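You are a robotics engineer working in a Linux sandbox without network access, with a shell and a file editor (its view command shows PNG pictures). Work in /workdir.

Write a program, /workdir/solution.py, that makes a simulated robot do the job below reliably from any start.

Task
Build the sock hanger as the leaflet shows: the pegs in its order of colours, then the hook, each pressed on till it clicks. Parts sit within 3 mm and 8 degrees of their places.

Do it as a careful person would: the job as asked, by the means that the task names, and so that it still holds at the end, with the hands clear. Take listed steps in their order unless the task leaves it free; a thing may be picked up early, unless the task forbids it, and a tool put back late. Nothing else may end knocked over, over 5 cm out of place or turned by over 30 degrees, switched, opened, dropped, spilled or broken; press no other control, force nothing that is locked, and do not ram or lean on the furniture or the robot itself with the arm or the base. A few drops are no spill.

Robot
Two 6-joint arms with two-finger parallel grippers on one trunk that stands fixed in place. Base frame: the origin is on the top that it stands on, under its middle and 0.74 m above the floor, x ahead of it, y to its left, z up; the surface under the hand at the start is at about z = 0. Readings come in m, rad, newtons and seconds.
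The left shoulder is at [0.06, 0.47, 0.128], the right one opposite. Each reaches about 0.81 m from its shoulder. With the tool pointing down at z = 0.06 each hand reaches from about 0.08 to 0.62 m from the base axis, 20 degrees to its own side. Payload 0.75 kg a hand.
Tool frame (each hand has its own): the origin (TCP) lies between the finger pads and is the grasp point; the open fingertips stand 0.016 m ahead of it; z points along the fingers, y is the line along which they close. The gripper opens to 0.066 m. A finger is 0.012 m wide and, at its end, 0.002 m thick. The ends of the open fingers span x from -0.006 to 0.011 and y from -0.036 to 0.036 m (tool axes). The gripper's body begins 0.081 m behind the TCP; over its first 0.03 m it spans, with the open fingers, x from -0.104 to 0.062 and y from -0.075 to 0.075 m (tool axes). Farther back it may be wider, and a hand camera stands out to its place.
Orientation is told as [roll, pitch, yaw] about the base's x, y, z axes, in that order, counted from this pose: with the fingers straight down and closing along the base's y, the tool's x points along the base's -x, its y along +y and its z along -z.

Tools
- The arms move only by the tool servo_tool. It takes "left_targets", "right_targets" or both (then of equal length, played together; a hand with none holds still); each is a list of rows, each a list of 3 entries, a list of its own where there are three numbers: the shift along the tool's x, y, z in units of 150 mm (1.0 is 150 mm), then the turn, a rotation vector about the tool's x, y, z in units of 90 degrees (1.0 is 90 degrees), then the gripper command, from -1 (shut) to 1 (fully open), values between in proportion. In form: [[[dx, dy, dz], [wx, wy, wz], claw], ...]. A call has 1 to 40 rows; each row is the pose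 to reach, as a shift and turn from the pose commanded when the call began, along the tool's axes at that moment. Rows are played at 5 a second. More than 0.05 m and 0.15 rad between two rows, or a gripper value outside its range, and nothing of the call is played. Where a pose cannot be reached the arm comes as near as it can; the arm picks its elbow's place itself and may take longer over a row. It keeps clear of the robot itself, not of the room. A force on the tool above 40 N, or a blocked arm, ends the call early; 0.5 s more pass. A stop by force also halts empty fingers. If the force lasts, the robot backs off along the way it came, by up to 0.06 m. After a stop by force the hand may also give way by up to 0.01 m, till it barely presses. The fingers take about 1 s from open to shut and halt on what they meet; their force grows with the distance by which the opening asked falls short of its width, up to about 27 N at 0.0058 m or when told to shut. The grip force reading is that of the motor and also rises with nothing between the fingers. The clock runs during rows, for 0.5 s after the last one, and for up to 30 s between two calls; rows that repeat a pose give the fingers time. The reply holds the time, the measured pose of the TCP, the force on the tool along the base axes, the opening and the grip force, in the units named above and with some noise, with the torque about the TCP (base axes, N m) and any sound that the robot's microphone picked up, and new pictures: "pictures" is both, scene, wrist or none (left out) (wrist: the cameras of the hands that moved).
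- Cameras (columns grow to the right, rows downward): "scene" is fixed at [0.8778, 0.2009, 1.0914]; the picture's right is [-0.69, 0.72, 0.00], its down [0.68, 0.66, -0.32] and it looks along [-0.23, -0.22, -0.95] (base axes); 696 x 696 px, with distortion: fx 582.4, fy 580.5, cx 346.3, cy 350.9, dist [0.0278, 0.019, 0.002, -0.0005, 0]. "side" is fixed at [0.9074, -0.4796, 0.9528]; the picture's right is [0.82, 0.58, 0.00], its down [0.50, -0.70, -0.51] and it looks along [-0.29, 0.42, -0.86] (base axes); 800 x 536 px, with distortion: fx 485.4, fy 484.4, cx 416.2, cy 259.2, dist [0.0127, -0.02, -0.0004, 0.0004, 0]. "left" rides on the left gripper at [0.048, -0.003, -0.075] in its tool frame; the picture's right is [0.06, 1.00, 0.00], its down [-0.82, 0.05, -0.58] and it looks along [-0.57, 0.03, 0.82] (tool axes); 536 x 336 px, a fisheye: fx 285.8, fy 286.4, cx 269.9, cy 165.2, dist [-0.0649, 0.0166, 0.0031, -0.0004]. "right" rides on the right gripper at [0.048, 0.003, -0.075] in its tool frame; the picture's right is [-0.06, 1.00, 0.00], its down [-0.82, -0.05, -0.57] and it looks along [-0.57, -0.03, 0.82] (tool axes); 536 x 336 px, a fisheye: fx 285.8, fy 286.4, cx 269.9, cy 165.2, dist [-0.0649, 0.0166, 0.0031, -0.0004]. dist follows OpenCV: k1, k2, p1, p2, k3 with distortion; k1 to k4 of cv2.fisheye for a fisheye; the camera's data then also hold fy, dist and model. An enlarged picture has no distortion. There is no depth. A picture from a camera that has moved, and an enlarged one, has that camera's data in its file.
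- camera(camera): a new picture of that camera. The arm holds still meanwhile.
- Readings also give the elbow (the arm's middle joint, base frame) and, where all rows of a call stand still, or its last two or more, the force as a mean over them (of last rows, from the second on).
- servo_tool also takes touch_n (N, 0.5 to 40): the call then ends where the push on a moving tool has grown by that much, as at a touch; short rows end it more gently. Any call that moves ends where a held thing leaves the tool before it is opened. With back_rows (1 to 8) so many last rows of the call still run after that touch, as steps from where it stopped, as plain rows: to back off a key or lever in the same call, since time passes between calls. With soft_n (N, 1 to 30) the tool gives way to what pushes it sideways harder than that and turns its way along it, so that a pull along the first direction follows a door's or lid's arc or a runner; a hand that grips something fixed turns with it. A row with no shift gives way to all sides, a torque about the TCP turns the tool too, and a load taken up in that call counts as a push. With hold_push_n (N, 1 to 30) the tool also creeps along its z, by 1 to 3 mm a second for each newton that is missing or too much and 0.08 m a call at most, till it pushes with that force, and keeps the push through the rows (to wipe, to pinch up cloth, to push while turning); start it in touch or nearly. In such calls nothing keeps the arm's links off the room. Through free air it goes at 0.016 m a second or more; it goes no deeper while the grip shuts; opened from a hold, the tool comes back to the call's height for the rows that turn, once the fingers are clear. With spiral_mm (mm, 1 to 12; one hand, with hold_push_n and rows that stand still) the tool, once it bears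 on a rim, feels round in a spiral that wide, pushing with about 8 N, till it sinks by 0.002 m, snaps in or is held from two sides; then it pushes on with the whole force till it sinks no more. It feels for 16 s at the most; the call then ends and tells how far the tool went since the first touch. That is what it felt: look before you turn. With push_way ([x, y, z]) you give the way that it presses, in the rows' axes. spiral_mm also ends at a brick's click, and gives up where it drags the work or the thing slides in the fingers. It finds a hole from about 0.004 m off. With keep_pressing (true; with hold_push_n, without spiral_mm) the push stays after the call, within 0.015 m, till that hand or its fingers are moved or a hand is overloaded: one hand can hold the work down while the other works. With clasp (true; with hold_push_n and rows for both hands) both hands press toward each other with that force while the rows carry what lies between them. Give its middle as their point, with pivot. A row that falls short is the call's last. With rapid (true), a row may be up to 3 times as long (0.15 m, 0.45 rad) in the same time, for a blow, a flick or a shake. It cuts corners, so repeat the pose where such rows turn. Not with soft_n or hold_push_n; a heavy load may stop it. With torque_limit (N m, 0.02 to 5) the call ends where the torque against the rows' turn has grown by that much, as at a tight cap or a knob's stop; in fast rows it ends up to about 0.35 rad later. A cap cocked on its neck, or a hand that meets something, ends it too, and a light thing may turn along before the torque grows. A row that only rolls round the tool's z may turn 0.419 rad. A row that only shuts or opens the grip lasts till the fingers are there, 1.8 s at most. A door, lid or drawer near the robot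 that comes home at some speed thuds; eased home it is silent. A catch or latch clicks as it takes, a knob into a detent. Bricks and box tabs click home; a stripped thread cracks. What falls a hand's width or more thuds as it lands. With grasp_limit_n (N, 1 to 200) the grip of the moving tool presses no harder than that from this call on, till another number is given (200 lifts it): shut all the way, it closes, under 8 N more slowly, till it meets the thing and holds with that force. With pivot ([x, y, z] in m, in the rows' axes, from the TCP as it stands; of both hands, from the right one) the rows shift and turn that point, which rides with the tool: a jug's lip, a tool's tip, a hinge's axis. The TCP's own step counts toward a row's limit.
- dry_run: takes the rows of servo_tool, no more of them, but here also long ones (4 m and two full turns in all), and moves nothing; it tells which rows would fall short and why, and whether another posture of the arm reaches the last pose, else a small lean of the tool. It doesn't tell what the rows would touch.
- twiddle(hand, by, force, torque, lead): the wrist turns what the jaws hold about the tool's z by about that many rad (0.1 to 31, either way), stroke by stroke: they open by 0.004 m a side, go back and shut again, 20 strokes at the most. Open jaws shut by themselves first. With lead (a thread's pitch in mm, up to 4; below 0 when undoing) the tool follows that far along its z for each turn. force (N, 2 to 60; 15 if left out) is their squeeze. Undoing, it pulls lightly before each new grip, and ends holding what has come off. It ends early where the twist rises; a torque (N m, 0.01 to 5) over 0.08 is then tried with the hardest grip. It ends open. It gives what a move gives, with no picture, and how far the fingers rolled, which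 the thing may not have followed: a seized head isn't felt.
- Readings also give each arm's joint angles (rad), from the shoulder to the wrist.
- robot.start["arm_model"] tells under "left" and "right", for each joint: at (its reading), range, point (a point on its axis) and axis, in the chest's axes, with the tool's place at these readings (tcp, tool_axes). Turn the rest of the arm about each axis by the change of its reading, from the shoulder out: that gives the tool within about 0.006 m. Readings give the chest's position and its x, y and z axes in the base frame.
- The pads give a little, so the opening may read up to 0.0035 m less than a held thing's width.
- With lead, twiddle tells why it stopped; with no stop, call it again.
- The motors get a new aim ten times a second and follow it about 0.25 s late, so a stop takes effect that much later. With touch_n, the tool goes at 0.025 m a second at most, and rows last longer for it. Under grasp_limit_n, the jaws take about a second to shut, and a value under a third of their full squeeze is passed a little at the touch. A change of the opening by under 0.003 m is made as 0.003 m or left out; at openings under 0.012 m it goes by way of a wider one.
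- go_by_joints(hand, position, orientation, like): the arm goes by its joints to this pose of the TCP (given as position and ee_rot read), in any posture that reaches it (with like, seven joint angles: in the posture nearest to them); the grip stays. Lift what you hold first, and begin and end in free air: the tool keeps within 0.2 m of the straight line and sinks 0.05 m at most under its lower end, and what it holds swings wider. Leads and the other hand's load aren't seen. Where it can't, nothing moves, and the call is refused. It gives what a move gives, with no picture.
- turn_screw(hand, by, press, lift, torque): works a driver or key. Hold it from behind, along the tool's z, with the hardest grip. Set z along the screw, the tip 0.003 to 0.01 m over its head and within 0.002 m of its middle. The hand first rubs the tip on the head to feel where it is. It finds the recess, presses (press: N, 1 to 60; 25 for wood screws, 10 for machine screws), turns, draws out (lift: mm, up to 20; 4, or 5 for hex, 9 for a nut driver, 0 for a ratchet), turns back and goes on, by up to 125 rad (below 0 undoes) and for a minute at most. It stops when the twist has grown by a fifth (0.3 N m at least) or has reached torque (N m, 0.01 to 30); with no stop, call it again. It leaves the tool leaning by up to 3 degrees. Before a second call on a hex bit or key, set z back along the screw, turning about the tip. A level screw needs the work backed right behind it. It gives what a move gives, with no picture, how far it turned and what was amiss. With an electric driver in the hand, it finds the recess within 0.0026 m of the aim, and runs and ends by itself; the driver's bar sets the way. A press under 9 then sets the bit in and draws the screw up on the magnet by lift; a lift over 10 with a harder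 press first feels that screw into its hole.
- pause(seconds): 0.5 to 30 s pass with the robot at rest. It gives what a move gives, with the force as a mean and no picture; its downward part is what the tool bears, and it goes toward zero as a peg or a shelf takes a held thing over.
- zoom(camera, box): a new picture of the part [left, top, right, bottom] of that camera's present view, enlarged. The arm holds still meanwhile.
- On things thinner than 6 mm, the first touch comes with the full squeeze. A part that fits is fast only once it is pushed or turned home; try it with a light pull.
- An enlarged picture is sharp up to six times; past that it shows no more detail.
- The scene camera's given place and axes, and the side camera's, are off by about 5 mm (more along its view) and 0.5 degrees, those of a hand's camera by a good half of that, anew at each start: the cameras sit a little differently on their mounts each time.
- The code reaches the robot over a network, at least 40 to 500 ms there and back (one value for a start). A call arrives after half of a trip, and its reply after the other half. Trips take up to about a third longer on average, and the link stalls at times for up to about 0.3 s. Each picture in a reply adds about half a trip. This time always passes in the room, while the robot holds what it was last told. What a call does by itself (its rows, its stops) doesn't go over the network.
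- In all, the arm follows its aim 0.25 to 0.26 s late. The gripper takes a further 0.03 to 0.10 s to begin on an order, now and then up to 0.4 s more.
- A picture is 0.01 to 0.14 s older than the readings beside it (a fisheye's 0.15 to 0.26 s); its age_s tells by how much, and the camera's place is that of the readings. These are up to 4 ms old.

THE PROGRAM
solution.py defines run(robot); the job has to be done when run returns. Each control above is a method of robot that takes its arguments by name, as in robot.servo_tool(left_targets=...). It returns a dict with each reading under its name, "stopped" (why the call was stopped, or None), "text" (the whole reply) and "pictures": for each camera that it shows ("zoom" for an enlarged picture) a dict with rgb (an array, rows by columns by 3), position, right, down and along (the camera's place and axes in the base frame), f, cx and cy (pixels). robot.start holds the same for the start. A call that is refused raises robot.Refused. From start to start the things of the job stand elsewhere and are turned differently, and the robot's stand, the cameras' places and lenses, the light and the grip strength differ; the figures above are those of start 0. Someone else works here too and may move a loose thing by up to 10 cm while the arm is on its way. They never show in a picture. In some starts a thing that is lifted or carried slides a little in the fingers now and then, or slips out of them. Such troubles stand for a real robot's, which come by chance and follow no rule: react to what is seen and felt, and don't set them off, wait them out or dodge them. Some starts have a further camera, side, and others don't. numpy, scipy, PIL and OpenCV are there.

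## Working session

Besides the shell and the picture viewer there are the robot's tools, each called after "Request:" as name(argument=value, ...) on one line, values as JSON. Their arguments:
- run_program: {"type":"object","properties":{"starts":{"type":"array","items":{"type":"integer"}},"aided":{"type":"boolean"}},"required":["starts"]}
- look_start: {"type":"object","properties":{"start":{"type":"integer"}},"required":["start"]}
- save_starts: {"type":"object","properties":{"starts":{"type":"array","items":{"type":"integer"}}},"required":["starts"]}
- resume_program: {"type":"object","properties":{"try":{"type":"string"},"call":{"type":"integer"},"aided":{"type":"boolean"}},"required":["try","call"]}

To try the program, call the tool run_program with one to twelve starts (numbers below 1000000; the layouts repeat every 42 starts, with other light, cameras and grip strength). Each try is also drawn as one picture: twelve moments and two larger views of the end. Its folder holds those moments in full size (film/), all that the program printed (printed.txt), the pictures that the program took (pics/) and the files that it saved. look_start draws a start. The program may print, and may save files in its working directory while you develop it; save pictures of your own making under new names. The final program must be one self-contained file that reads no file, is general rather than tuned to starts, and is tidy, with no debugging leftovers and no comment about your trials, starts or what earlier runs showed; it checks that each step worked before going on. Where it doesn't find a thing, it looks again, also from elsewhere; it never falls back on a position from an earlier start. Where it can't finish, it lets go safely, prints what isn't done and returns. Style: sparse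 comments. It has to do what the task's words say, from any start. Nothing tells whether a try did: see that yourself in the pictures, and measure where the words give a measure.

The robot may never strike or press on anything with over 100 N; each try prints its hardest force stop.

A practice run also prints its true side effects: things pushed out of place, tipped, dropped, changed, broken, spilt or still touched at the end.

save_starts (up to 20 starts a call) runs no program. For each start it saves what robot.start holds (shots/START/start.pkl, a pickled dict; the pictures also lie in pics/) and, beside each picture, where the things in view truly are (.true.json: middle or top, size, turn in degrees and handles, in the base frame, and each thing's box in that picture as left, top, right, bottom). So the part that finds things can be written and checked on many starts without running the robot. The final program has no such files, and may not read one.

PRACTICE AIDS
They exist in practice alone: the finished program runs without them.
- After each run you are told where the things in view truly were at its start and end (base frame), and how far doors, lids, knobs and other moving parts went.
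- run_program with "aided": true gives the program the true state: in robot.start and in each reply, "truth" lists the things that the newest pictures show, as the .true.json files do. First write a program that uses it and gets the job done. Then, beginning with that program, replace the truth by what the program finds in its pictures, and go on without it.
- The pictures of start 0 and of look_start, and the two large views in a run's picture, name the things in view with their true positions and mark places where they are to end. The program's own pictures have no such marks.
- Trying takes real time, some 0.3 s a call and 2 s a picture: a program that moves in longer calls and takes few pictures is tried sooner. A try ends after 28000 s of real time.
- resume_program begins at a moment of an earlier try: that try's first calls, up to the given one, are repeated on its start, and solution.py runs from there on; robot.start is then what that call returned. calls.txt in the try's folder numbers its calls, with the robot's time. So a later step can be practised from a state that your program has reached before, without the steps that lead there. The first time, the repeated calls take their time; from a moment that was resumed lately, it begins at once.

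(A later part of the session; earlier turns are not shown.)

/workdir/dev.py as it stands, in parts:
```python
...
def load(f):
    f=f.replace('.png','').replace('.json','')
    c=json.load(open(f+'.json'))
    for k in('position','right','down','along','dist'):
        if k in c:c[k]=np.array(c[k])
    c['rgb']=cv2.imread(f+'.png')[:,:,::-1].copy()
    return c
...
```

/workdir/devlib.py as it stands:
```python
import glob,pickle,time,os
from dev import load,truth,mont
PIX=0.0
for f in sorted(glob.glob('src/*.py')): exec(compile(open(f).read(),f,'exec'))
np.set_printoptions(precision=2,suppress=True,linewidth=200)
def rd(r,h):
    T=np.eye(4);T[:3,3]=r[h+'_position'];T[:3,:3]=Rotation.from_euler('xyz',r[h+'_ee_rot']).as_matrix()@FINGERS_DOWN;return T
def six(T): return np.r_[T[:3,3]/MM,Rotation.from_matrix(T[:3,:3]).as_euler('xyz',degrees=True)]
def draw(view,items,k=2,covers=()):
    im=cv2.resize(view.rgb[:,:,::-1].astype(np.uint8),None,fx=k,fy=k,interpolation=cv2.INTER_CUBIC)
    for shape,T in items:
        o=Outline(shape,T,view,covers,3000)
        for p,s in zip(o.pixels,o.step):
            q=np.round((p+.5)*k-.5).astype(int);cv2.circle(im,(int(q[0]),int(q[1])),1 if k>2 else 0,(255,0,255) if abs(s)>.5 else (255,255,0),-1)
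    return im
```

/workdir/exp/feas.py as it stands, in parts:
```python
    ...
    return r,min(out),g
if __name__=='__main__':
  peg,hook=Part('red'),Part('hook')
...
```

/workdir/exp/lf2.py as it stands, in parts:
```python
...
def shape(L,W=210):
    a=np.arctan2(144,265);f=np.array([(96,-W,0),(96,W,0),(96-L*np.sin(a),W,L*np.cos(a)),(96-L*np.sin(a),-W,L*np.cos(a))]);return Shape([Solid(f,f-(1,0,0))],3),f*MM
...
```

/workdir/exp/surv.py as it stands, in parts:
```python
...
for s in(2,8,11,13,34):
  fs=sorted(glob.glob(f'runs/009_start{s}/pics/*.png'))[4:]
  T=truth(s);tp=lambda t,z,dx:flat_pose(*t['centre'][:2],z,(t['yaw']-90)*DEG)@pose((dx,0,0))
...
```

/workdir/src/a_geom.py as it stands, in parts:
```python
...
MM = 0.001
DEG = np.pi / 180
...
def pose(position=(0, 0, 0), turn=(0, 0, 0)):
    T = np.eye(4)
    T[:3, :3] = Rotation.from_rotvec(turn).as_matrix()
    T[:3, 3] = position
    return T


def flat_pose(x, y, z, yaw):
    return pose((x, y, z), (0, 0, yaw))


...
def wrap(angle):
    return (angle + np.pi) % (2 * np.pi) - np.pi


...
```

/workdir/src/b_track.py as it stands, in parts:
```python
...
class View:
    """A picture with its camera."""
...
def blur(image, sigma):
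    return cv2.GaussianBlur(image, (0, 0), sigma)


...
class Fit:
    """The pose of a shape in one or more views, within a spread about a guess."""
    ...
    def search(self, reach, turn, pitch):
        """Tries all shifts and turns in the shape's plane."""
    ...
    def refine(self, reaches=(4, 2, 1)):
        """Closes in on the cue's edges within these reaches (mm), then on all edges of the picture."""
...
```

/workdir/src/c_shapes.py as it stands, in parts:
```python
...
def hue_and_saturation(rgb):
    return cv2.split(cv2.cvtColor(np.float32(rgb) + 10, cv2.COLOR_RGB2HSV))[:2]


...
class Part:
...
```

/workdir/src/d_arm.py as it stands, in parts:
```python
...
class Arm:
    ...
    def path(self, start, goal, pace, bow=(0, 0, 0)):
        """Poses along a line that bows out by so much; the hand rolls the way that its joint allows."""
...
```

View /workdir/runs/010_start10/film.png

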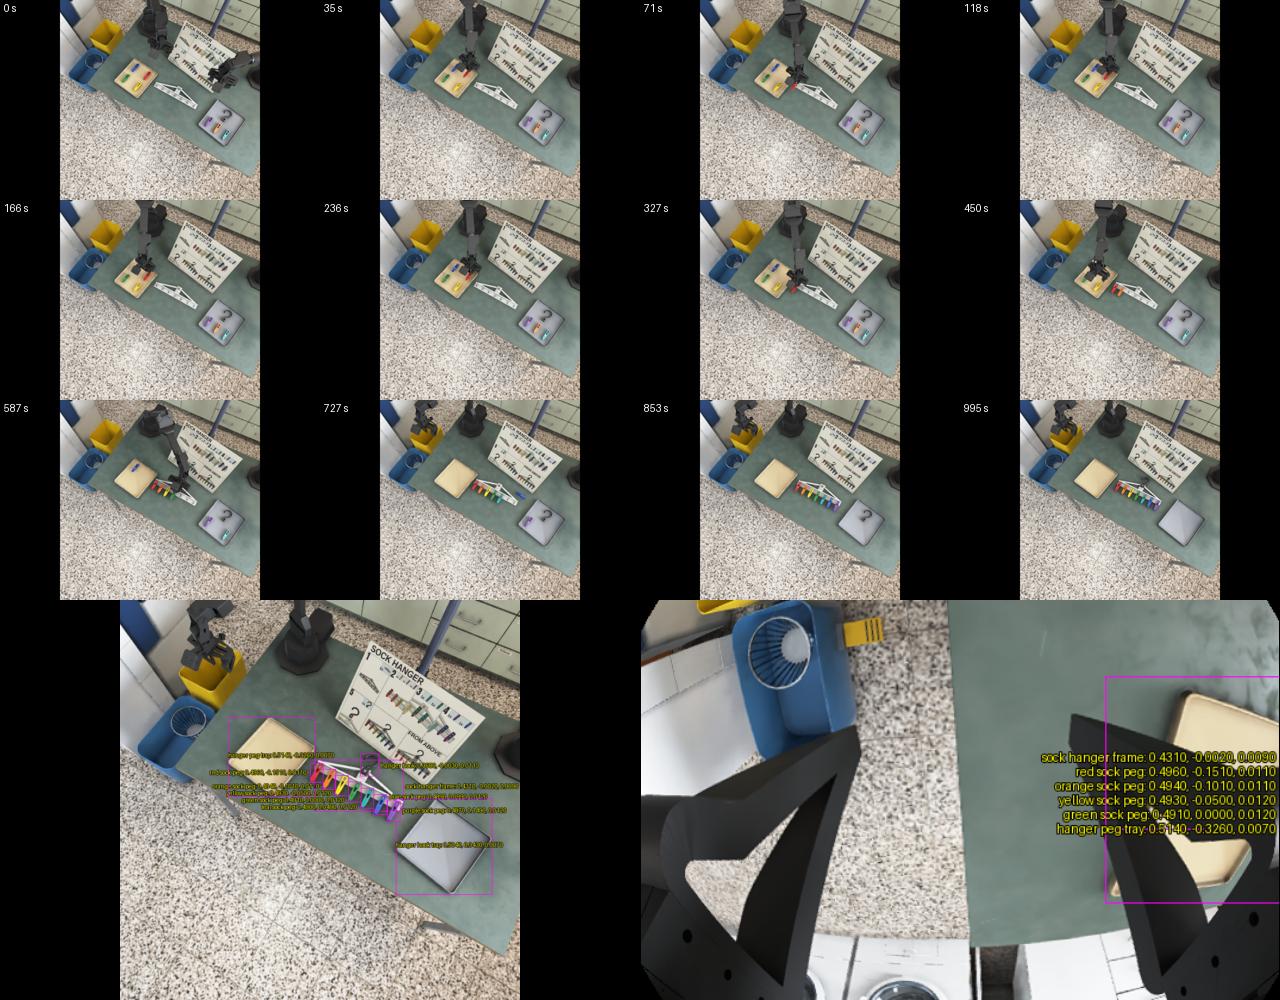

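```bash
cd /workdir && sed -n '106,171p' runs/010_start10/log.txt | cut -c1-175
```

```text
PLAN red peg right lean 10 mount
  take 
   loose [-12.3  -1.6  61.1] corr [ -0.2  -0.2  -0.2   0.1   0.1   0.2] 0.76 t297 F[ -3.6  -2.1  -0.1] w65.5 
   loose [  0.4  -2.7  21.3] corr [  0.2  -0.2   0.2  -0.3  -0.1  -0.1] 0.77 t300 F[  0.7  -0.6   1.1] w31.6 
   loose [  0.9  -0.8   7.4] corr [  0.1   0.3  -0.2   0.1   0.1  -0.1] 0.76 t302 F[  0.3  -0.3   2.5] w31.6 
   loose [ -1.0   1.1  -0.1] corr [ -0.0   0.0   0.1  -0.0  -0.1   0.0] 0.72 t304 F[  0.2   0.2   1.9] w31.6 
  thread 0.77
   frame [  0.1  -0.9  48.5  -0.4   0.1  -0.4] corr [ -2.5   0.5  -4.0] held [  2.2   1.3  -0.8] 0.77 0.67 0.67 0.44 0.51 0.61 0.66 t310 F[ -3.6  -2.0  -0.7] w15.6 
   frame [  0.7   1.1  22.2  -0.5   0.9  -0.7] corr [  0.2  -0.1   0.1] held [  2.1   1.4  -0.7] 0.75 0.49 t312 F[  1.1   0.6   0.9] w15.6 
   frame [  0.8   0.5  16.5  -0.4  -0.5   0.9] corr [ -0.0   0.2   0.3] held [  2.0   1.5  -0.6] 0.75 0.69 t314 F[  0.9   0.7   1.2] w15.6 
   frame [  0.2  -0.0  10.0  -0.3  -0.4   0.3] corr [  0.4   0.3   0.4] held [  1.9   1.6  -0.6] 0.77 0.68 t316 F[ -1.8   0.2   3.1] w15.6 
   frame [  0.1  -0.1   7.2  -0.1  -0.7   0.1] corr [  1.2  -0.8  -0.8] held [  1.9   1.6  -0.6] 0.75 0.67 t318 F[ -0.6  -0.6   7.1] w15.6 
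  press 
   bear 5 dz-1.7 t320 F[  0.2   0.5  13.2] w15.6 
   bear 5 dz-0.5 t322 F[  1.5   2.0  16.2] w15.6 
   bear 5 dz-0.5 t323 F[  3.5   2.7  17.0] w15.6 
  TEXT servo_tool heard: snap
   bear 5 dz-3.8 t325 F[  3.1   1.5  18.8] w15.6 snap
   ease [ -0.4   0.1   0.5] t327 F[ -4.0  -2.0  -0.9] w15.6 snap
   end [ -1.4  -0.4   1.2  -0.2  -0.5  -0.5] t327 F[ -4.0  -2.0  -0.9] w15.6 snap
survey scene leaflet (205 27 -12) frame (492 -9 -1) 0.94 0.91 0.78
   part orange peg (530 343 -11) 0.81 0.27
PLAN orange peg left lean 0 relay (393 80 80)
  take 
   loose [-10.8   8.2  58.4] corr [  6.2   5.2   5.9  -4.0  -0.0   1.4] 0.67 t342 F[ -4.7   1.7   0.1] w65.9 
   loose [  5.6   0.4  21.2] corr [ -2.1  -0.6   0.2   0.1   1.6   0.2] 0.77 t345 F[ -4.1   0.4  -0.5] w32.0 
   loose [  0.4   0.7   4.5] corr [  0.2   0.2   0.1   0.4   0.0   0.2] 0.82 t347 F[  5.5  -2.2  -1.1] w32.0 
   loose [ -0.1   0.9  -0.2] corr [  0.0  -0.1   0.0  -0.1   0.0   0.2] 0.80 t348 F[  5.0  -1.2  -0.8] w32.0 
  lay 0.77
   frame [  7.4  -5.8  49.8  -3.7  -4.2   0.1] corr [ -4.9  -4.5  -6.1] held [  0.1   0.3  -0.1] 0.73 0.33 0.77 0.58 0.53 0.38 0.25 t357 F[ -3.9   4.6   0.3] w15.6 
   ease [ -0.6   0.0   0.4] t366 F[ -3.4   2.8  -0.1] w15.6 
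   end [ -0.9   0.2   3.0   0.0   0.1   0.3] t366 F[ -3.4   2.8  -0.1] w15.6 
survey scene leaflet (205 27 -12) frame (492 -9 -1) 0.94 0.91 0.78
   part orange peg (392 77 80) 0.83 0.31
PLAN orange peg right lean 20 mount
  take 
   loose [-21.7  -1.3  60.2] corr [ -0.7  -2.0   1.0  -1.3   1.3  -0.2] 0.75 t383 F[ -4.1  -6.4  -0.6] w65.5 
   loose [ -0.8  -2.2  22.5] corr [  0.3   0.4   0.3   0.1  -0.1  -0.1] 0.69 t386 F[ -3.3  -3.8   0.0] w31.6 
   loose [ -1.0  -1.4   6.2] corr [ -0.1   0.0  -0.4  -0.3  -0.3   0.0] 0.65 t388 F[  0.7   0.7   1.6] w31.6 
   loose [ -2.3   0.3  -3.5] corr [ -0.2   0.1   0.1   0.2   0.2   0.1] 0.68 t390 F[ -2.7  -7.1   3.4] w31.6 
   loose [  2.8   0.6   0.7] corr [  0.1  -0.2   0.1  -0.0  -0.1  -0.1] 0.66 t391 F[ -4.7  -6.3   0.2] w31.6 
   loose [ -0.6   1.5  -3.0] corr [  0.2   0.1   0.0   0.0   0.1   0.0] 0.70 t393 F[  4.4   7.0  -1.1] w31.6 
   loose [  0.2  -0.7   3.4] corr [ -0.0  -0.1   0.1   0.0  -0.1   0.0] 0.66 t394 F[  0.2  -0.6  -1.0] w31.6 
   loose [  0.9  -0.2   0.1] corr [ -0.2  -0.0  -0.1   0.1   0.1  -0.0] 0.69 t396 F[  4.1   5.8  -0.4] w31.6 
  thread 0.67
   frame [ -0.6  -0.9  31.2  -0.8  -0.2   0.8] corr [ -1.1  -0.6   0.2] held [ -0.9   0.6  -0.3] 0.73 0.63 0.64 0.49 0.55 0.54 0.44 t404 F[  1.5   1.6  -1.8] w15.6 
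   frame [ -0.3   2.2  22.7   0.3  -0.5   0.0] corr [  0.1  -0.0  -0.4] held [ -0.8   0.5  -0.4] 0.75 0.64 t406 F[  0.3   0.6   2.0] w15.6 
   frame [ -2.8  -1.3  12.7  -0.8   0.8  -0.0] corr [  0.1   0.1   0.3] held [ -0.9   0.7  -0.3] 0.80 0.65 t408 F[ -4.4  -2.6  -0.6] w15.6 
   frame [  2.5  -0.1  16.5  -0.4  -0.6  -0.2] corr [  0.1   0.1  -0.0] held [ -0.9   0.6  -0.3] 0.75 0.65 t410 F[ -0.8  -1.0  -0.4] w15.6 
   frame [ -0.9   0.2  14.6  -0.5   0.5   0.1] corr [  0.1  -0.1   0.1] held [ -0.9   0.6  -0.3] 0.75 0.66 t411 F[  1.2   0.0   0.2] w15.6 
   frame [ -0.5  -0.6  15.5  -0.7   0.0   0.0] corr [  0.0   0.1  -0.1] held [ -0.9   0.6  -0.3] 0.75 0.65 t413 F[ -1.8  -0.8   0.7] w15.6 
   frame [  0.7   1.3  11.7   0.1  -0.0  -0.2] corr [ -0.3  -0.0   0.3] held [ -0.9   0.6  -0.3] 0.75 0.67 t415 F[  0.7   0.2   1.2] w15.6 
   frame [ -0.3  -1.8  11.1  -0.5   0.5   0.2] corr [  0.2  -0.1  -0.0] held [ -0.9   0.7  -0.3] 0.76 0.65 t417 F[  2.6   3.5  -1.5] w15.6 
   frame [  1.6   1.2  17.1   0.7  -0.2   0.1] corr [  0.1  -0.0  -0.2] held [ -0.9   0.6  -0.3] 0.74 0.65 t418 F[  4.4   5.2  -1.2] w15.6 
   frame [ -1.0  -1.6  14.7   0.3   0.5  -0.2] corr [  0.0   0.0   0.2] held [ -0.9   0.6  -0.3] 0.74 0.66 t420 F[  2.5   1.9  -1.2] w15.6 
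   frame [  0.4  -0.5  15.8   0.6  -0.2  -0.0] corr [  0.1  -0.0  -0.2] held [ -0.9   0.6  -0.3] 0.74 0.67 t422 F[ -0.3   0.2  -1.4] w15.6 
   frame [  0.5   0.7  11.6   0.6   0.2  -0.0] corr [  0.1  -0.0  -0.1] held [ -0.9   0.6  -0.3] 0.75 0.66 t423 F[ -3.8  -2.6   0.7] w15.6 
   frame [  0.4   0.0   8.8   0.7   0.1  -0.1] corr [  1.2  -1.2  -0.4] held [ -0.9   0.6  -0.3] 0.80 0.64 t425 F[ -0.8   0.3   5.0] w15.6 
  press 
   bear 5 dz-3.3 t428 F[ -1.4  -1.2   9.0] w15.6 
   bear 5 dz-1.3 t429 F[ -1.4  -0.2  10.9] w15.6 
   bear 5 dz-0.8 t431 F[  2.0   1.7  14.6] w15.6 
  TEXT servo_tool heard: snap
   bear 5 dz-3.9 t433 F[  3.7   3.1  18.6] w15.6 snap
   ease [  0.0  -0.1   0.3] t436 F[ -0.7  -1.5   0.7] w15.6 snap
   end [ -0.8  -1.2  -0.2   0.2   0.7  -0.3] t436 F[ -0.7  -1.5   0.7] w15.6 snap
```

```bash
cd /workdir && cat > exp/pl.py <<'E'
import sys,pickle,numpy as np,glob
import matplotlib
E
python3 -c "import matplotlib; print(matplotlib.__version__)"; cat > exp/pl.py <<'E'
import sys,pickle,numpy as np,glob
np.set_printoptions(linewidth=220,formatter={'float':lambda x:'%6.1f'%x})
P=pickle.load(open(sys.argv[1]+'/plays.pkl','rb'))
a,b=float(sys.argv[2]),float(sys.argv[3])
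for p in P:
    if a<=p['t']<=b:
        s=p['step'] if p['by']=='nudge' else np.zeros(6)
        print('%4.0f %-7s'%(p['t'],p['by'][:7]),'want',s[:3]*1e3,'cmd',(p['aim']-p['aim0'])[:3]*1e3,'got',(p['q']-p['q0'])[:3]*1e3,'aim-q',(p['aim']-p['q'])*1e3)
E
python3 exp/pl.py runs/010_start10 380 426
```

```text
 383 travel  want [   0.0    0.0    0.0] cmd [1361.8  826.9 -1020.0] got [1364.0  827.0 -993.0] aim-q [  -2.6   -4.5  -27.9    9.5    7.0  -10.5]
 386 nudge   want [  19.6   91.0  -36.7] cmd [  19.6   91.0  -36.7] got [  13.0   94.0  -46.0] aim-q [   4.0   -7.5  -18.6    2.9    0.4    1.0]
 388 nudge   want [   4.9   24.0    9.8] cmd [   4.9   24.0   19.8] got [   1.0   19.0   16.0] aim-q [   7.9   -2.5  -14.8    1.0    4.8   -1.1]
 390 nudge   want [   5.0    9.9    0.5] cmd [   5.0    9.9    0.5] got [   4.0   16.0    0.0] aim-q [   8.8   -8.6  -14.3   -1.7   -3.9    6.2]
 391 nudge   want [   0.0    0.0   -9.7] cmd [   0.0    0.0  -19.7] got [   3.0   10.0  -31.0] aim-q [   5.8  -18.6   -3.0    5.0   -7.8   -9.2]
 393 nudge   want [   0.0  -11.9   24.3] cmd [   0.0  -35.9   34.3] got [   2.0  -13.0   36.0] aim-q [   3.8  -41.4   -4.8   -2.9   -4.4    1.9]
 394 nudge   want [   0.0    0.0   -9.9] cmd [   0.0    0.0  -19.9] got [   0.0   -2.0  -19.0] aim-q [   3.8  -39.4   -5.6    1.6   -9.1   -0.1]
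 396 nudge   want [   0.0    0.0   11.7] cmd [   0.0    0.0   21.7] got [   0.0    0.0   12.0] aim-q [   3.8  -39.4    4.1    3.5   -8.1   -6.3]
 398 set_fin want [   0.0    0.0    0.0] cmd [   0.0    0.0    0.0] got [   2.0    0.0    4.0] aim-q [   1.8  -39.4    0.1    4.5   -5.1   -6.3]
 399 travel  want [   0.0    0.0    0.0] cmd [  -2.1  -10.9  -91.1] got [   0.0  -12.0  -63.0] aim-q [  -0.3  -38.3  -28.1   -6.4    4.1    8.4]
 404 travel  want [   0.0    0.0    0.0] cmd [-196.3 -288.3  520.3] got [-196.0 -290.0  501.0] aim-q [  -0.6  -36.7   -8.8   -4.1   -0.0    9.9]
 406 nudge   want [  -3.4   12.8   10.1] cmd [  -3.4   36.5   15.5] got [  -1.0    9.0   16.0] aim-q [  -3.1   -9.1   -9.3    0.7    5.2    2.5]
 408 nudge   want [  -4.1   11.0    3.8] cmd [  -4.1   11.0    3.8] got [  -2.0   14.0    3.0] aim-q [  -5.2  -12.1   -8.5   -0.8   -5.3   -5.7]
 410 nudge   want [   0.0    0.0   -7.0] cmd [   0.0    0.0  -17.0] got [  -2.0    1.0  -10.0] aim-q [  -3.2  -13.1  -15.6    0.4   -2.6    3.0]
 411 nudge   want [   0.0    0.0    1.2] cmd [   0.0    0.0   11.2] got [   0.0    0.0    3.0] aim-q [  -3.2  -13.1   -7.4   -3.2    4.8   -2.9]
 413 nudge   want [   0.0    0.0   -2.0] cmd [   0.0    0.0  -12.0] got [   0.0    0.0   -3.0] aim-q [  -3.2  -13.1  -16.4   -6.7   -0.9   10.7]
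 415 nudge   want [  -2.8    7.0   11.8] cmd [  -2.8    7.0   21.8] got [  -2.0    2.0   12.0] aim-q [  -4.0   -8.0   -6.6    0.9   -3.9    2.5]
 417 nudge   want [   0.0   -8.9    3.4] cmd [   0.0  -32.9    3.4] got [  -1.0    0.0    0.0] aim-q [  -3.0  -41.0   -3.3   -5.4   -3.5    2.4]
 418 nudge   want [   0.0   -8.3    0.9] cmd [   0.0   -8.3    0.9] got [  -4.0  -10.0    0.0] aim-q [   1.0  -39.3   -2.3   -6.1   -1.7   14.4]
 420 nudge   want [   0.0    0.0    4.5] cmd [   0.0    0.0    4.5] got [   0.0   -4.0   10.0] aim-q [   1.0  -35.3   -7.8   -3.6    3.6    1.4]
 422 nudge   want [   0.0    0.0   -1.3] cmd [   0.0    0.0  -11.3] got [   0.0    0.0   -1.0] aim-q [   1.0  -35.3  -18.1   -0.2   -2.6   -2.1]
 423 nudge   want [   0.0   14.4   -3.3] cmd [   0.0   38.4   -3.3] got [   0.0    9.0   -2.0] aim-q [   1.0   -5.9  -19.3    0.4   -0.5   -4.1]
 425 nudge   want [   0.0    9.4    7.0] cmd [   0.0    9.4   17.0] got [   0.0    5.0    3.0] aim-q [   1.0   -1.5   -5.4    2.0    2.7    2.6]Traceback (most recent call last):
  File "<string>", line 1, in <module>
    import matplotlib; print(matplotlib.__version__)
    ^^^^^^^^^^^^^^^^^
ModuleNotFoundError: No module named 'matplotlib'
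```

```bash
cd /workdir && sed -n '343,394p' runs/010_start10/log.txt | cut -c1-175; ls runs/010_start10/pics | tail -8; tail -3 runs/010_start10/calls.txt | cut -c1-200
```

```text
survey scene leaflet (205 27 -12) frame (465 4 1) 0.94 0.91 0.74
   part hook (478 353 -11) 0.71
PLAN hook left lean 10 relay (368 100 80)
  take 
   loose [-17.1   0.2  55.7] corr [  2.7  -0.2   2.9  -0.4   1.2  -0.0] 0.78 t860 F[ -3.3   1.6   0.6] w65.5 
   loose [ -3.6  -0.3  20.9] corr [  0.3  -0.8  -0.0   0.2   0.1   0.2] 0.74 t864 F[ -3.9   0.9   0.2] w37.8 
   loose [  4.4  -0.9   6.6] corr [ -0.2  -0.6   0.4   0.2  -0.1   0.2] 0.75 t866 F[  2.0  -0.8   0.4] w37.8 
   loose [ -0.1  -0.2   1.3] corr [  0.2   0.0  -0.0   0.0   0.1  -0.0] 0.75 t868 F[  1.2  -0.2   1.9] w37.8 
  lay 0.76
   frame [  0.1 -10.9  47.6  -0.7  -1.0  -0.1] corr [  0.6  -9.5  -6.1] held [  0.1  -1.2   0.3] 0.73 0.21 0.52 0.18 0.25 0.25 0.13 t876 F[ -2.2   3.8  -1.5] w21.8 
   ease [ -0.5   0.1   0.2] t886 F[ -0.9   3.0  -0.4] w21.8 
   end [ -0.5  -0.4   1.7  -0.1   0.1  -0.0] t886 F[ -0.9   3.0  -0.4] w21.8 
survey scene leaflet (205 27 -12) frame (465 4 1) 0.94 0.91 0.74
   part hook (366 108 81) 0.62
PLAN hook left lean 10 relay (368 100 80)
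  take 
   loose [  0.3   3.1  62.0] corr [ -7.6   3.6  -0.5   3.4  -4.2  -2.0] 0.70 t903 F[ -2.8   5.1   0.3] w65.5 
   loose [ -0.8  -0.7  25.1] corr [  0.1   1.1   1.1  -0.3  -0.1   0.3] 0.62 t906 F[ -0.5   0.3   1.6] w37.8 
   loose [  0.2   0.3   4.6] corr [ -0.1  -0.2   0.3  -0.2   0.1   0.1] 0.61 t908 F[  0.2  -0.1   2.0] w37.8 
   loose [  0.0   0.8  -0.2] corr [  0.1   0.2  -0.2   0.1   0.1   0.1] 0.60 t910 F[ -0.2  -0.5   0.8] w37.8 
  lay 0.71
   frame [  1.7   5.9  46.6  -0.7   1.3   0.2] corr [ -0.9   6.0  -3.2] held [ -1.1   1.2  -0.0] 0.72 0.35 0.46 0.44 0.46 0.33 0.15 t915 F[ -3.3   4.8  -0.7] w21.8 
   ease [ -0.3  -0.1   0.2] t925 F[ -1.3   1.2   0.4] w21.8 
   end [ -0.9  -0.4   3.3  -0.4   0.1   0.1] t925 F[ -1.3   1.2   0.4] w21.8 
survey scene leaflet (205 27 -12) frame (465 4 1) 0.94 0.91 0.74
   part hook (373 97 80) 0.62
PLAN hook right lean 20 mount
  take 
   loose [-23.9  -3.6  63.3] corr [ -0.3   0.4  -0.5  -1.2   2.0  -0.4] 0.55 t942 F[ -4.7  -5.8  -0.4] w65.5 
   loose [  0.3   2.7  22.5] corr [  0.4   0.5   0.7  -0.2  -0.2  -0.1] 0.52 t946 F[ -1.1  -3.0   1.0] w37.8 
   loose [ -1.8   2.2  -1.5] corr [  0.1   0.1   0.1   0.1   0.1   0.1] 0.60 t948 F[ -3.4  -3.9   0.1] w37.8 
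   loose [  2.3  -1.0   2.8] corr [  0.0  -0.2   0.1  -0.0  -0.1  -0.1] 0.57 t949 F[ -3.8  -7.0   0.1] w37.8 
   loose [ -2.3   0.6  -4.7] corr [ -0.0   0.3  -0.1  -0.0   0.1   0.1] 0.60 t951 F[  2.2   3.5   4.9] w37.4 
   loose [ -2.2   0.7  -1.4] corr [ -0.0  -0.3  -0.2   0.1   0.0  -0.0] 0.59 t952 F[ -2.5  -3.8   0.0] w37.8 
   loose [  0.9  -0.5   0.2] corr [ -0.0   0.0   0.3   0.0  -0.1  -0.0] 0.62 t954 F[ -2.9  -4.4  -0.3] w37.8 
  thread 0.67
   frame [ -0.8  -0.7  44.6  -0.5  -1.1  -0.3] corr [ -2.3  -0.6  -0.6] held [ -1.6  -0.7   0.3] 0.65 0.70 0.71 0.25 0.27 0.29 0.28 t962 F[ -2.3  -5.2   0.0] w21.8 
   frame [ -0.5   1.3  24.4  -0.1  -0.3   0.4] corr [  0.2   0.1   0.5] held [ -1.5  -0.8   0.2] 0.67 0.69 t965 F[ -0.6   0.7   1.5] w21.8 
   frame [ -1.4  -0.7  12.7  -0.6   0.1  -0.1] corr [  0.2   0.1   0.0] held [ -1.7  -0.7   0.4] 0.71 0.63 t967 F[  0.1  -0.7   0.9] w21.8 
   frame [  0.6  -0.5  15.5  -0.6   0.5  -0.1] corr [  0.2  -0.1  -0.2] held [ -1.7  -0.7   0.5] 0.73 0.65 t968 F[ -2.3  -4.1   0.1] w21.8 
   frame [  1.2   1.2  10.7   0.4   0.2   0.1] corr [ -0.3   0.0   0.1] held [ -1.7  -0.6   0.5] 0.69 0.64 t970 F[ -0.3   1.1   1.2] w21.8 
   frame [  0.0  -0.9   9.4  -0.5   1.1  -0.3] corr [ -0.6   1.2   0.6] held [ -1.8  -0.7   0.8] 0.73 0.61 t972 F[ -1.4  -1.9  -1.2] w21.8 
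  press 
   bear 5 dz-2.7 t974 F[ -0.2  -0.1   2.3] w21.8 
   bear 5 dz-5.8 t976 F[ -0.6  -1.9   4.0] w21.8 
   bear 5 dz-0.5 t978 F[ -0.6   1.2   9.9] w21.8 
   bear 5 dz-1.0 t980 F[ -0.2   1.2  14.0] w21.8 
   bear 5 dz-0.2 t981 F[ -1.1  -0.8  17.0] w21.8 
  TEXT servo_tool heard: snap
   bear 5 dz-0.6 t983 F[  0.7   2.1  23.1] w21.8 snap
   ease [ -0.1   0.0   0.3] t986 F[ -0.3  -0.7   1.2] w21.8 snap
   end [ -1.6  -3.1  -1.1  -1.6   1.9  -0.5] t986 F[ -0.3  -0.7   1.2] w21.8 snap
978_right.json
978_right.png
979_zoom.json
979_zoom.png
981_right.json
981_right.png
982_zoom.json
982_zoom.png
933 989.1 s servo_tool
934 993.7 s servo_tool
935 994.5 s go_by_joints
```

```bash
cd /workdir && sed -n '174,192p' runs/010_start10/log.txt | cut -c1-175; cat runs/010_start10/pics/978_right.json; echo; ls runs/010_start10/pics | head -24 | tr '\n' ' '; head -14 runs/010_start10/calls.txt; cat runs/010_start10/printed.txt | tail -30 | cut -c1-250
```

```text
PLAN yellow peg right lean 10 mount
  take 
   loose [-15.6  -5.8  59.2] corr [  3.5  -3.5   3.3  -3.0   2.5   0.3] 0.50 t450 F[ -3.5  -1.6   0.0] w65.5 
   loose [ -1.8   4.1  23.4] corr [  2.0   3.7  -0.4   3.1   0.8  -0.2] 0.52 t453 F[ -2.0  -1.4   1.1] w31.6 
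   loose [ -0.1   1.0  19.7] corr [ -0.2   1.8   0.3   3.3   1.4  -0.7] 0.47 t454 F[  4.8   2.0  -0.2] w31.6 
TROUBLE in sight_loose the yellow peg is not where it was seen q 0.38
survey scene leaflet (205 27 -12) frame (492 -9 -1) 0.94 0.91 0.78
   part yellow peg (539 -271 -7) 0.84 0.23
PLAN yellow peg right lean 10 mount
  take 
   loose [ -6.3  -2.3  60.5] corr [ -3.6  -1.5   0.7  -3.3  -4.1   0.6] 0.72 t470 F[ -2.9  -1.9   0.0] w65.5 
   loose [ -2.6  -1.8  22.9] corr [  0.4  -0.2  -0.6  -0.2  -0.4   0.0] 0.76 t473 F[ -3.4  -2.1  -0.3] w31.6 
   loose [  0.1   0.2   4.3] corr [  0.1   0.1  -0.3  -0.0   0.0  -0.0] 0.75 t475 F[ -3.7  -1.8   0.1] w31.6 
   loose [  0.2   0.4   0.2] corr [  0.1  -0.0   0.2   0.1  -0.0  -0.1] 0.75 t477 F[ -1.6  -1.7   1.1] w31.6 
  thread 0.74
   frame [  1.5  -0.9  52.4   0.6   0.0  -0.3] corr [ -3.5  -0.3  -3.6] held [  0.4   1.5  -0.5] 0.76 0.69 0.70 0.56 0.59 0.58 0.43 t483 F[ -5.5  -5.4  -1.5] w15.6 
   frame [  1.4  -2.0  13.8  -0.4   0.3  -0.2] corr [  0.1   0.1   0.3] held [  0.4   1.5  -0.4] 0.75 0.67 t486 F[  2.3   1.5   0.8] w15.6 
   frame [ -1.6  -0.8  15.6  -0.5   0.7  -0.1] corr [ -0.2   0.1   0.1] held [  0.4   1.5  -0.4] 0.75 0.66 t488 F[ -2.9  -3.7  -0.3] w15.6 
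   frame [ -0.5   0.7  11.3  -0.1   0.3   0.1] corr [  0.0   0.2  -0.1] held [  0.5   1.4  -0.4] 0.76 0.66 t490 F[  2.8   3.4   0.1] w15.6 
{"position": [0.335, 0.0022, 0.0931], "right": [0.076, 0.9951, 0.0626], "down": [0.566, -0.0948, 0.8189], "along": [0.8209, -0.0268, -0.5705], "f": 285.8, "cx": 269.9, "cy": 165.2, "fy": 286.4, "dist": [-0.0649, 0.0166, 0.0031, -0.0004], "model": "fisheye", "age_s": 0.234}
000_left.json 000_left.png 000_right.json 000_right.png 000_scene.json 000_scene.png 000_side.json 000_side.png 004_right.json 004_right.png 005_zoom.json 005_zoom.png 011_left.json 011_left.png 012_zoom.json 012_zoom.png 013_zoom.json 013_zoom.png 014_zoom.json 014_zoom.png 015_zoom.json 015_zoom.png 016_zoom.json 016_zoom.png 1 0.8 s go_by_joints
2 4.0 s servo_tool
3 4.9 s go_by_joints
4 5.0 s camera
5 5.1 s zoom
6 6.0 s go_by_joints
7 9.3 s servo_tool
8 10.1 s go_by_joints
9 10.2 s camera
10 10.3 s zoom
11 10.6 s zoom
12 11.0 s zoom
13 11.3 s zoom
14 11.6 s zoom
reR Trying again: the frame is not where it was seen.
reR Trying again: the frame is not where it was seen.
reR Trying again: the frame is not where it was seen.
reR Trying again: the frame is not where it was seen.
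reR Trying again: the frame is not where it was seen.
reR Trying again: the frame is not where it was seen.
reR Trying again: the frame is not where it was seen.
reR orL> orR yeR Trying again: the yellow peg is not where it was seen.
yeR grR slide teL> teR blR> slide blL puL hoL> hoL> hoR 
real 1082 s
```

```bash
cd /workdir && cat > exp/pic.py <<'E'
import sys,glob,os
def pictures(run):
    fs=sorted((f for f in glob.glob(run+'/pics/*.png') if not os.path.basename(f).startswith('000_')),key=lambda f:int(os.path.basename(f).split('_')[0]))
    calls=[l.split() for l in open(run+'/calls.txt')]
    calls=[c for c in calls if c[3] in('camera','zoom')]
    return [(int(c[0]),float(c[1]),f) for c,f in zip(calls,fs)]
if __name__=='__main__':
    import cv2,numpy as np
    run=glob.glob('runs/'+sys.argv[1]+'*')[0];a,b=map(float,sys.argv[2:4]);kind=sys.argv[4] if len(sys.argv)>4 else ''
    ps=[p for p in pictures(run) if a<=p[1]<=b and (kind in p[2] if kind!='hand' else 'zoom' not in p[2])]
    print(ps[0],len(ps));ps=ps[:12]
    cols=2 if len(ps)<=4 else 3 if len(ps)<=9 else 4;W=1280//cols;H=W*3//4
    out=np.zeros((H*((len(ps)-1)//cols+1),W*cols,3),np.uint8)
    for k,(n,t,f) in enumerate(ps):
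        im=cv2.imread(f);s=min(W/im.shape[1],H/im.shape[0]);im=cv2.resize(im,None,fx=s,fy=s,interpolation=cv2.INTER_AREA)[:H,:W]
        cv2.putText(im,'%d %.0fs'%(n,t),(3,14),0,.5,(255,0,255),1)
        out[k//cols*H:k//cols*H+im.shape[0],k%cols*W:k%cols*W+im.shape[1]]=im
    cv2.imwrite('v/p.png',out)
E
python3 exp/pic.py 010 449.5 453.5
```

```text
(444, 449.9, 'runs/010_start10/pics/488_right.png') 4
```

View /workdir/v/p.png

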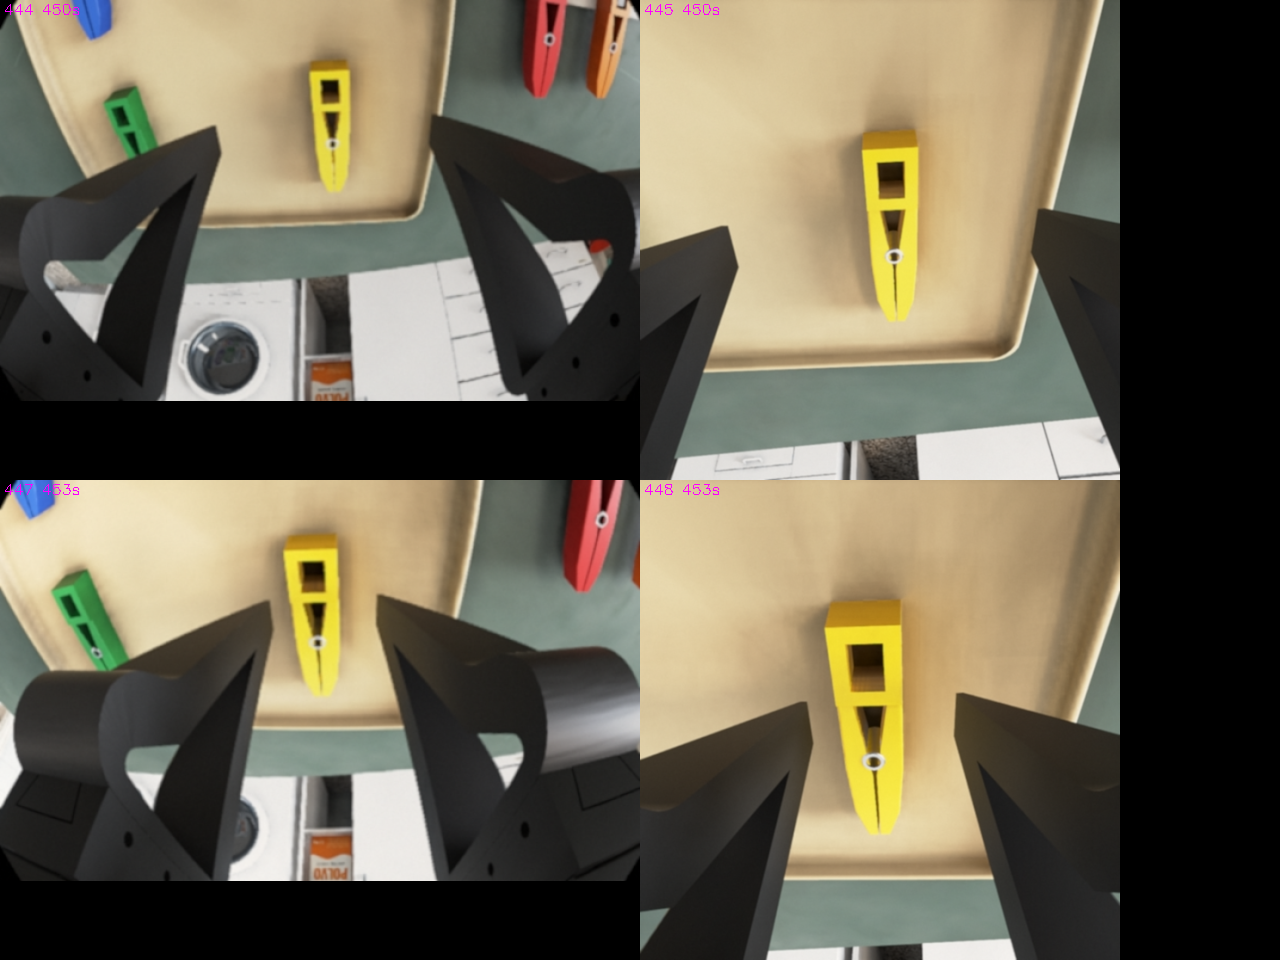

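```bash
cd /workdir && cat > exp/ye.py <<'E'
from devlib import *
import devlib
pics=[load('runs/010_start10/pics/488_right'),load('runs/010_start10/pics/489_zoom')]
views=[View(p) for p in pics]
for v in views: v.T=views[0].T
part=Part('yellow');place=flat_pose(.539,-.271,0,-7*DEG)
def cue2(w,p,h0):
    def cue(view):
        hues,s=hue_and_saturation(blur(view.rgb,0.6))
        return np.maximum(s-0.15,0)/0.4*np.exp(-(wrap((hues-h0)*DEG)/(w*DEG))**p)
    return cue
ims=[]
for name,cue in [('old',part.cue),('flat',cue2(22,4,53)),('flat50',cue2(20,4,50))]:
    rng=np.random.default_rng(0);qs=[];t=time.time()
    for k in range(16):
        g=place@pose(rng.normal(0,5,3)*MM,rng.normal(0,2.5,3)*DEG)
        f=Fit(part.shape,g,views,cue,(12,12,6,3,3,4)).search(30*MM,10*DEG,2.5*MM).refine((3,1.5,1));qs.append(f.quality)
    print(name,np.array(qs),(time.time()-t)/16)
    ims.append(np.uint8(np.clip(cue(views[1])*130,0,255)))
cv2.imwrite('v/p.png',cv2.resize(np.hstack(ims),None,fx=.5,fy=.5))
E
./py exp/ye.py
```

```text
old [0.74 0.64 0.48 0.73 0.64 0.48 0.72 0.73 0.74 0.72 0.73 0.73 0.73 0.74 0.73 0.65] 0.16482822597026825
flat [0.74 0.73 0.73 0.73 0.73 0.74 0.72 0.73 0.74 0.72 0.73 0.73 0.73 0.74 0.72 0.74] 0.2190287709236145
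flat50 [0.74 0.74 0.73 0.73 0.74 0.74 0.72 0.73 0.74 0.73 0.73 0.73 0.73 0.74 0.73 0.74] 0.22096721827983856
```

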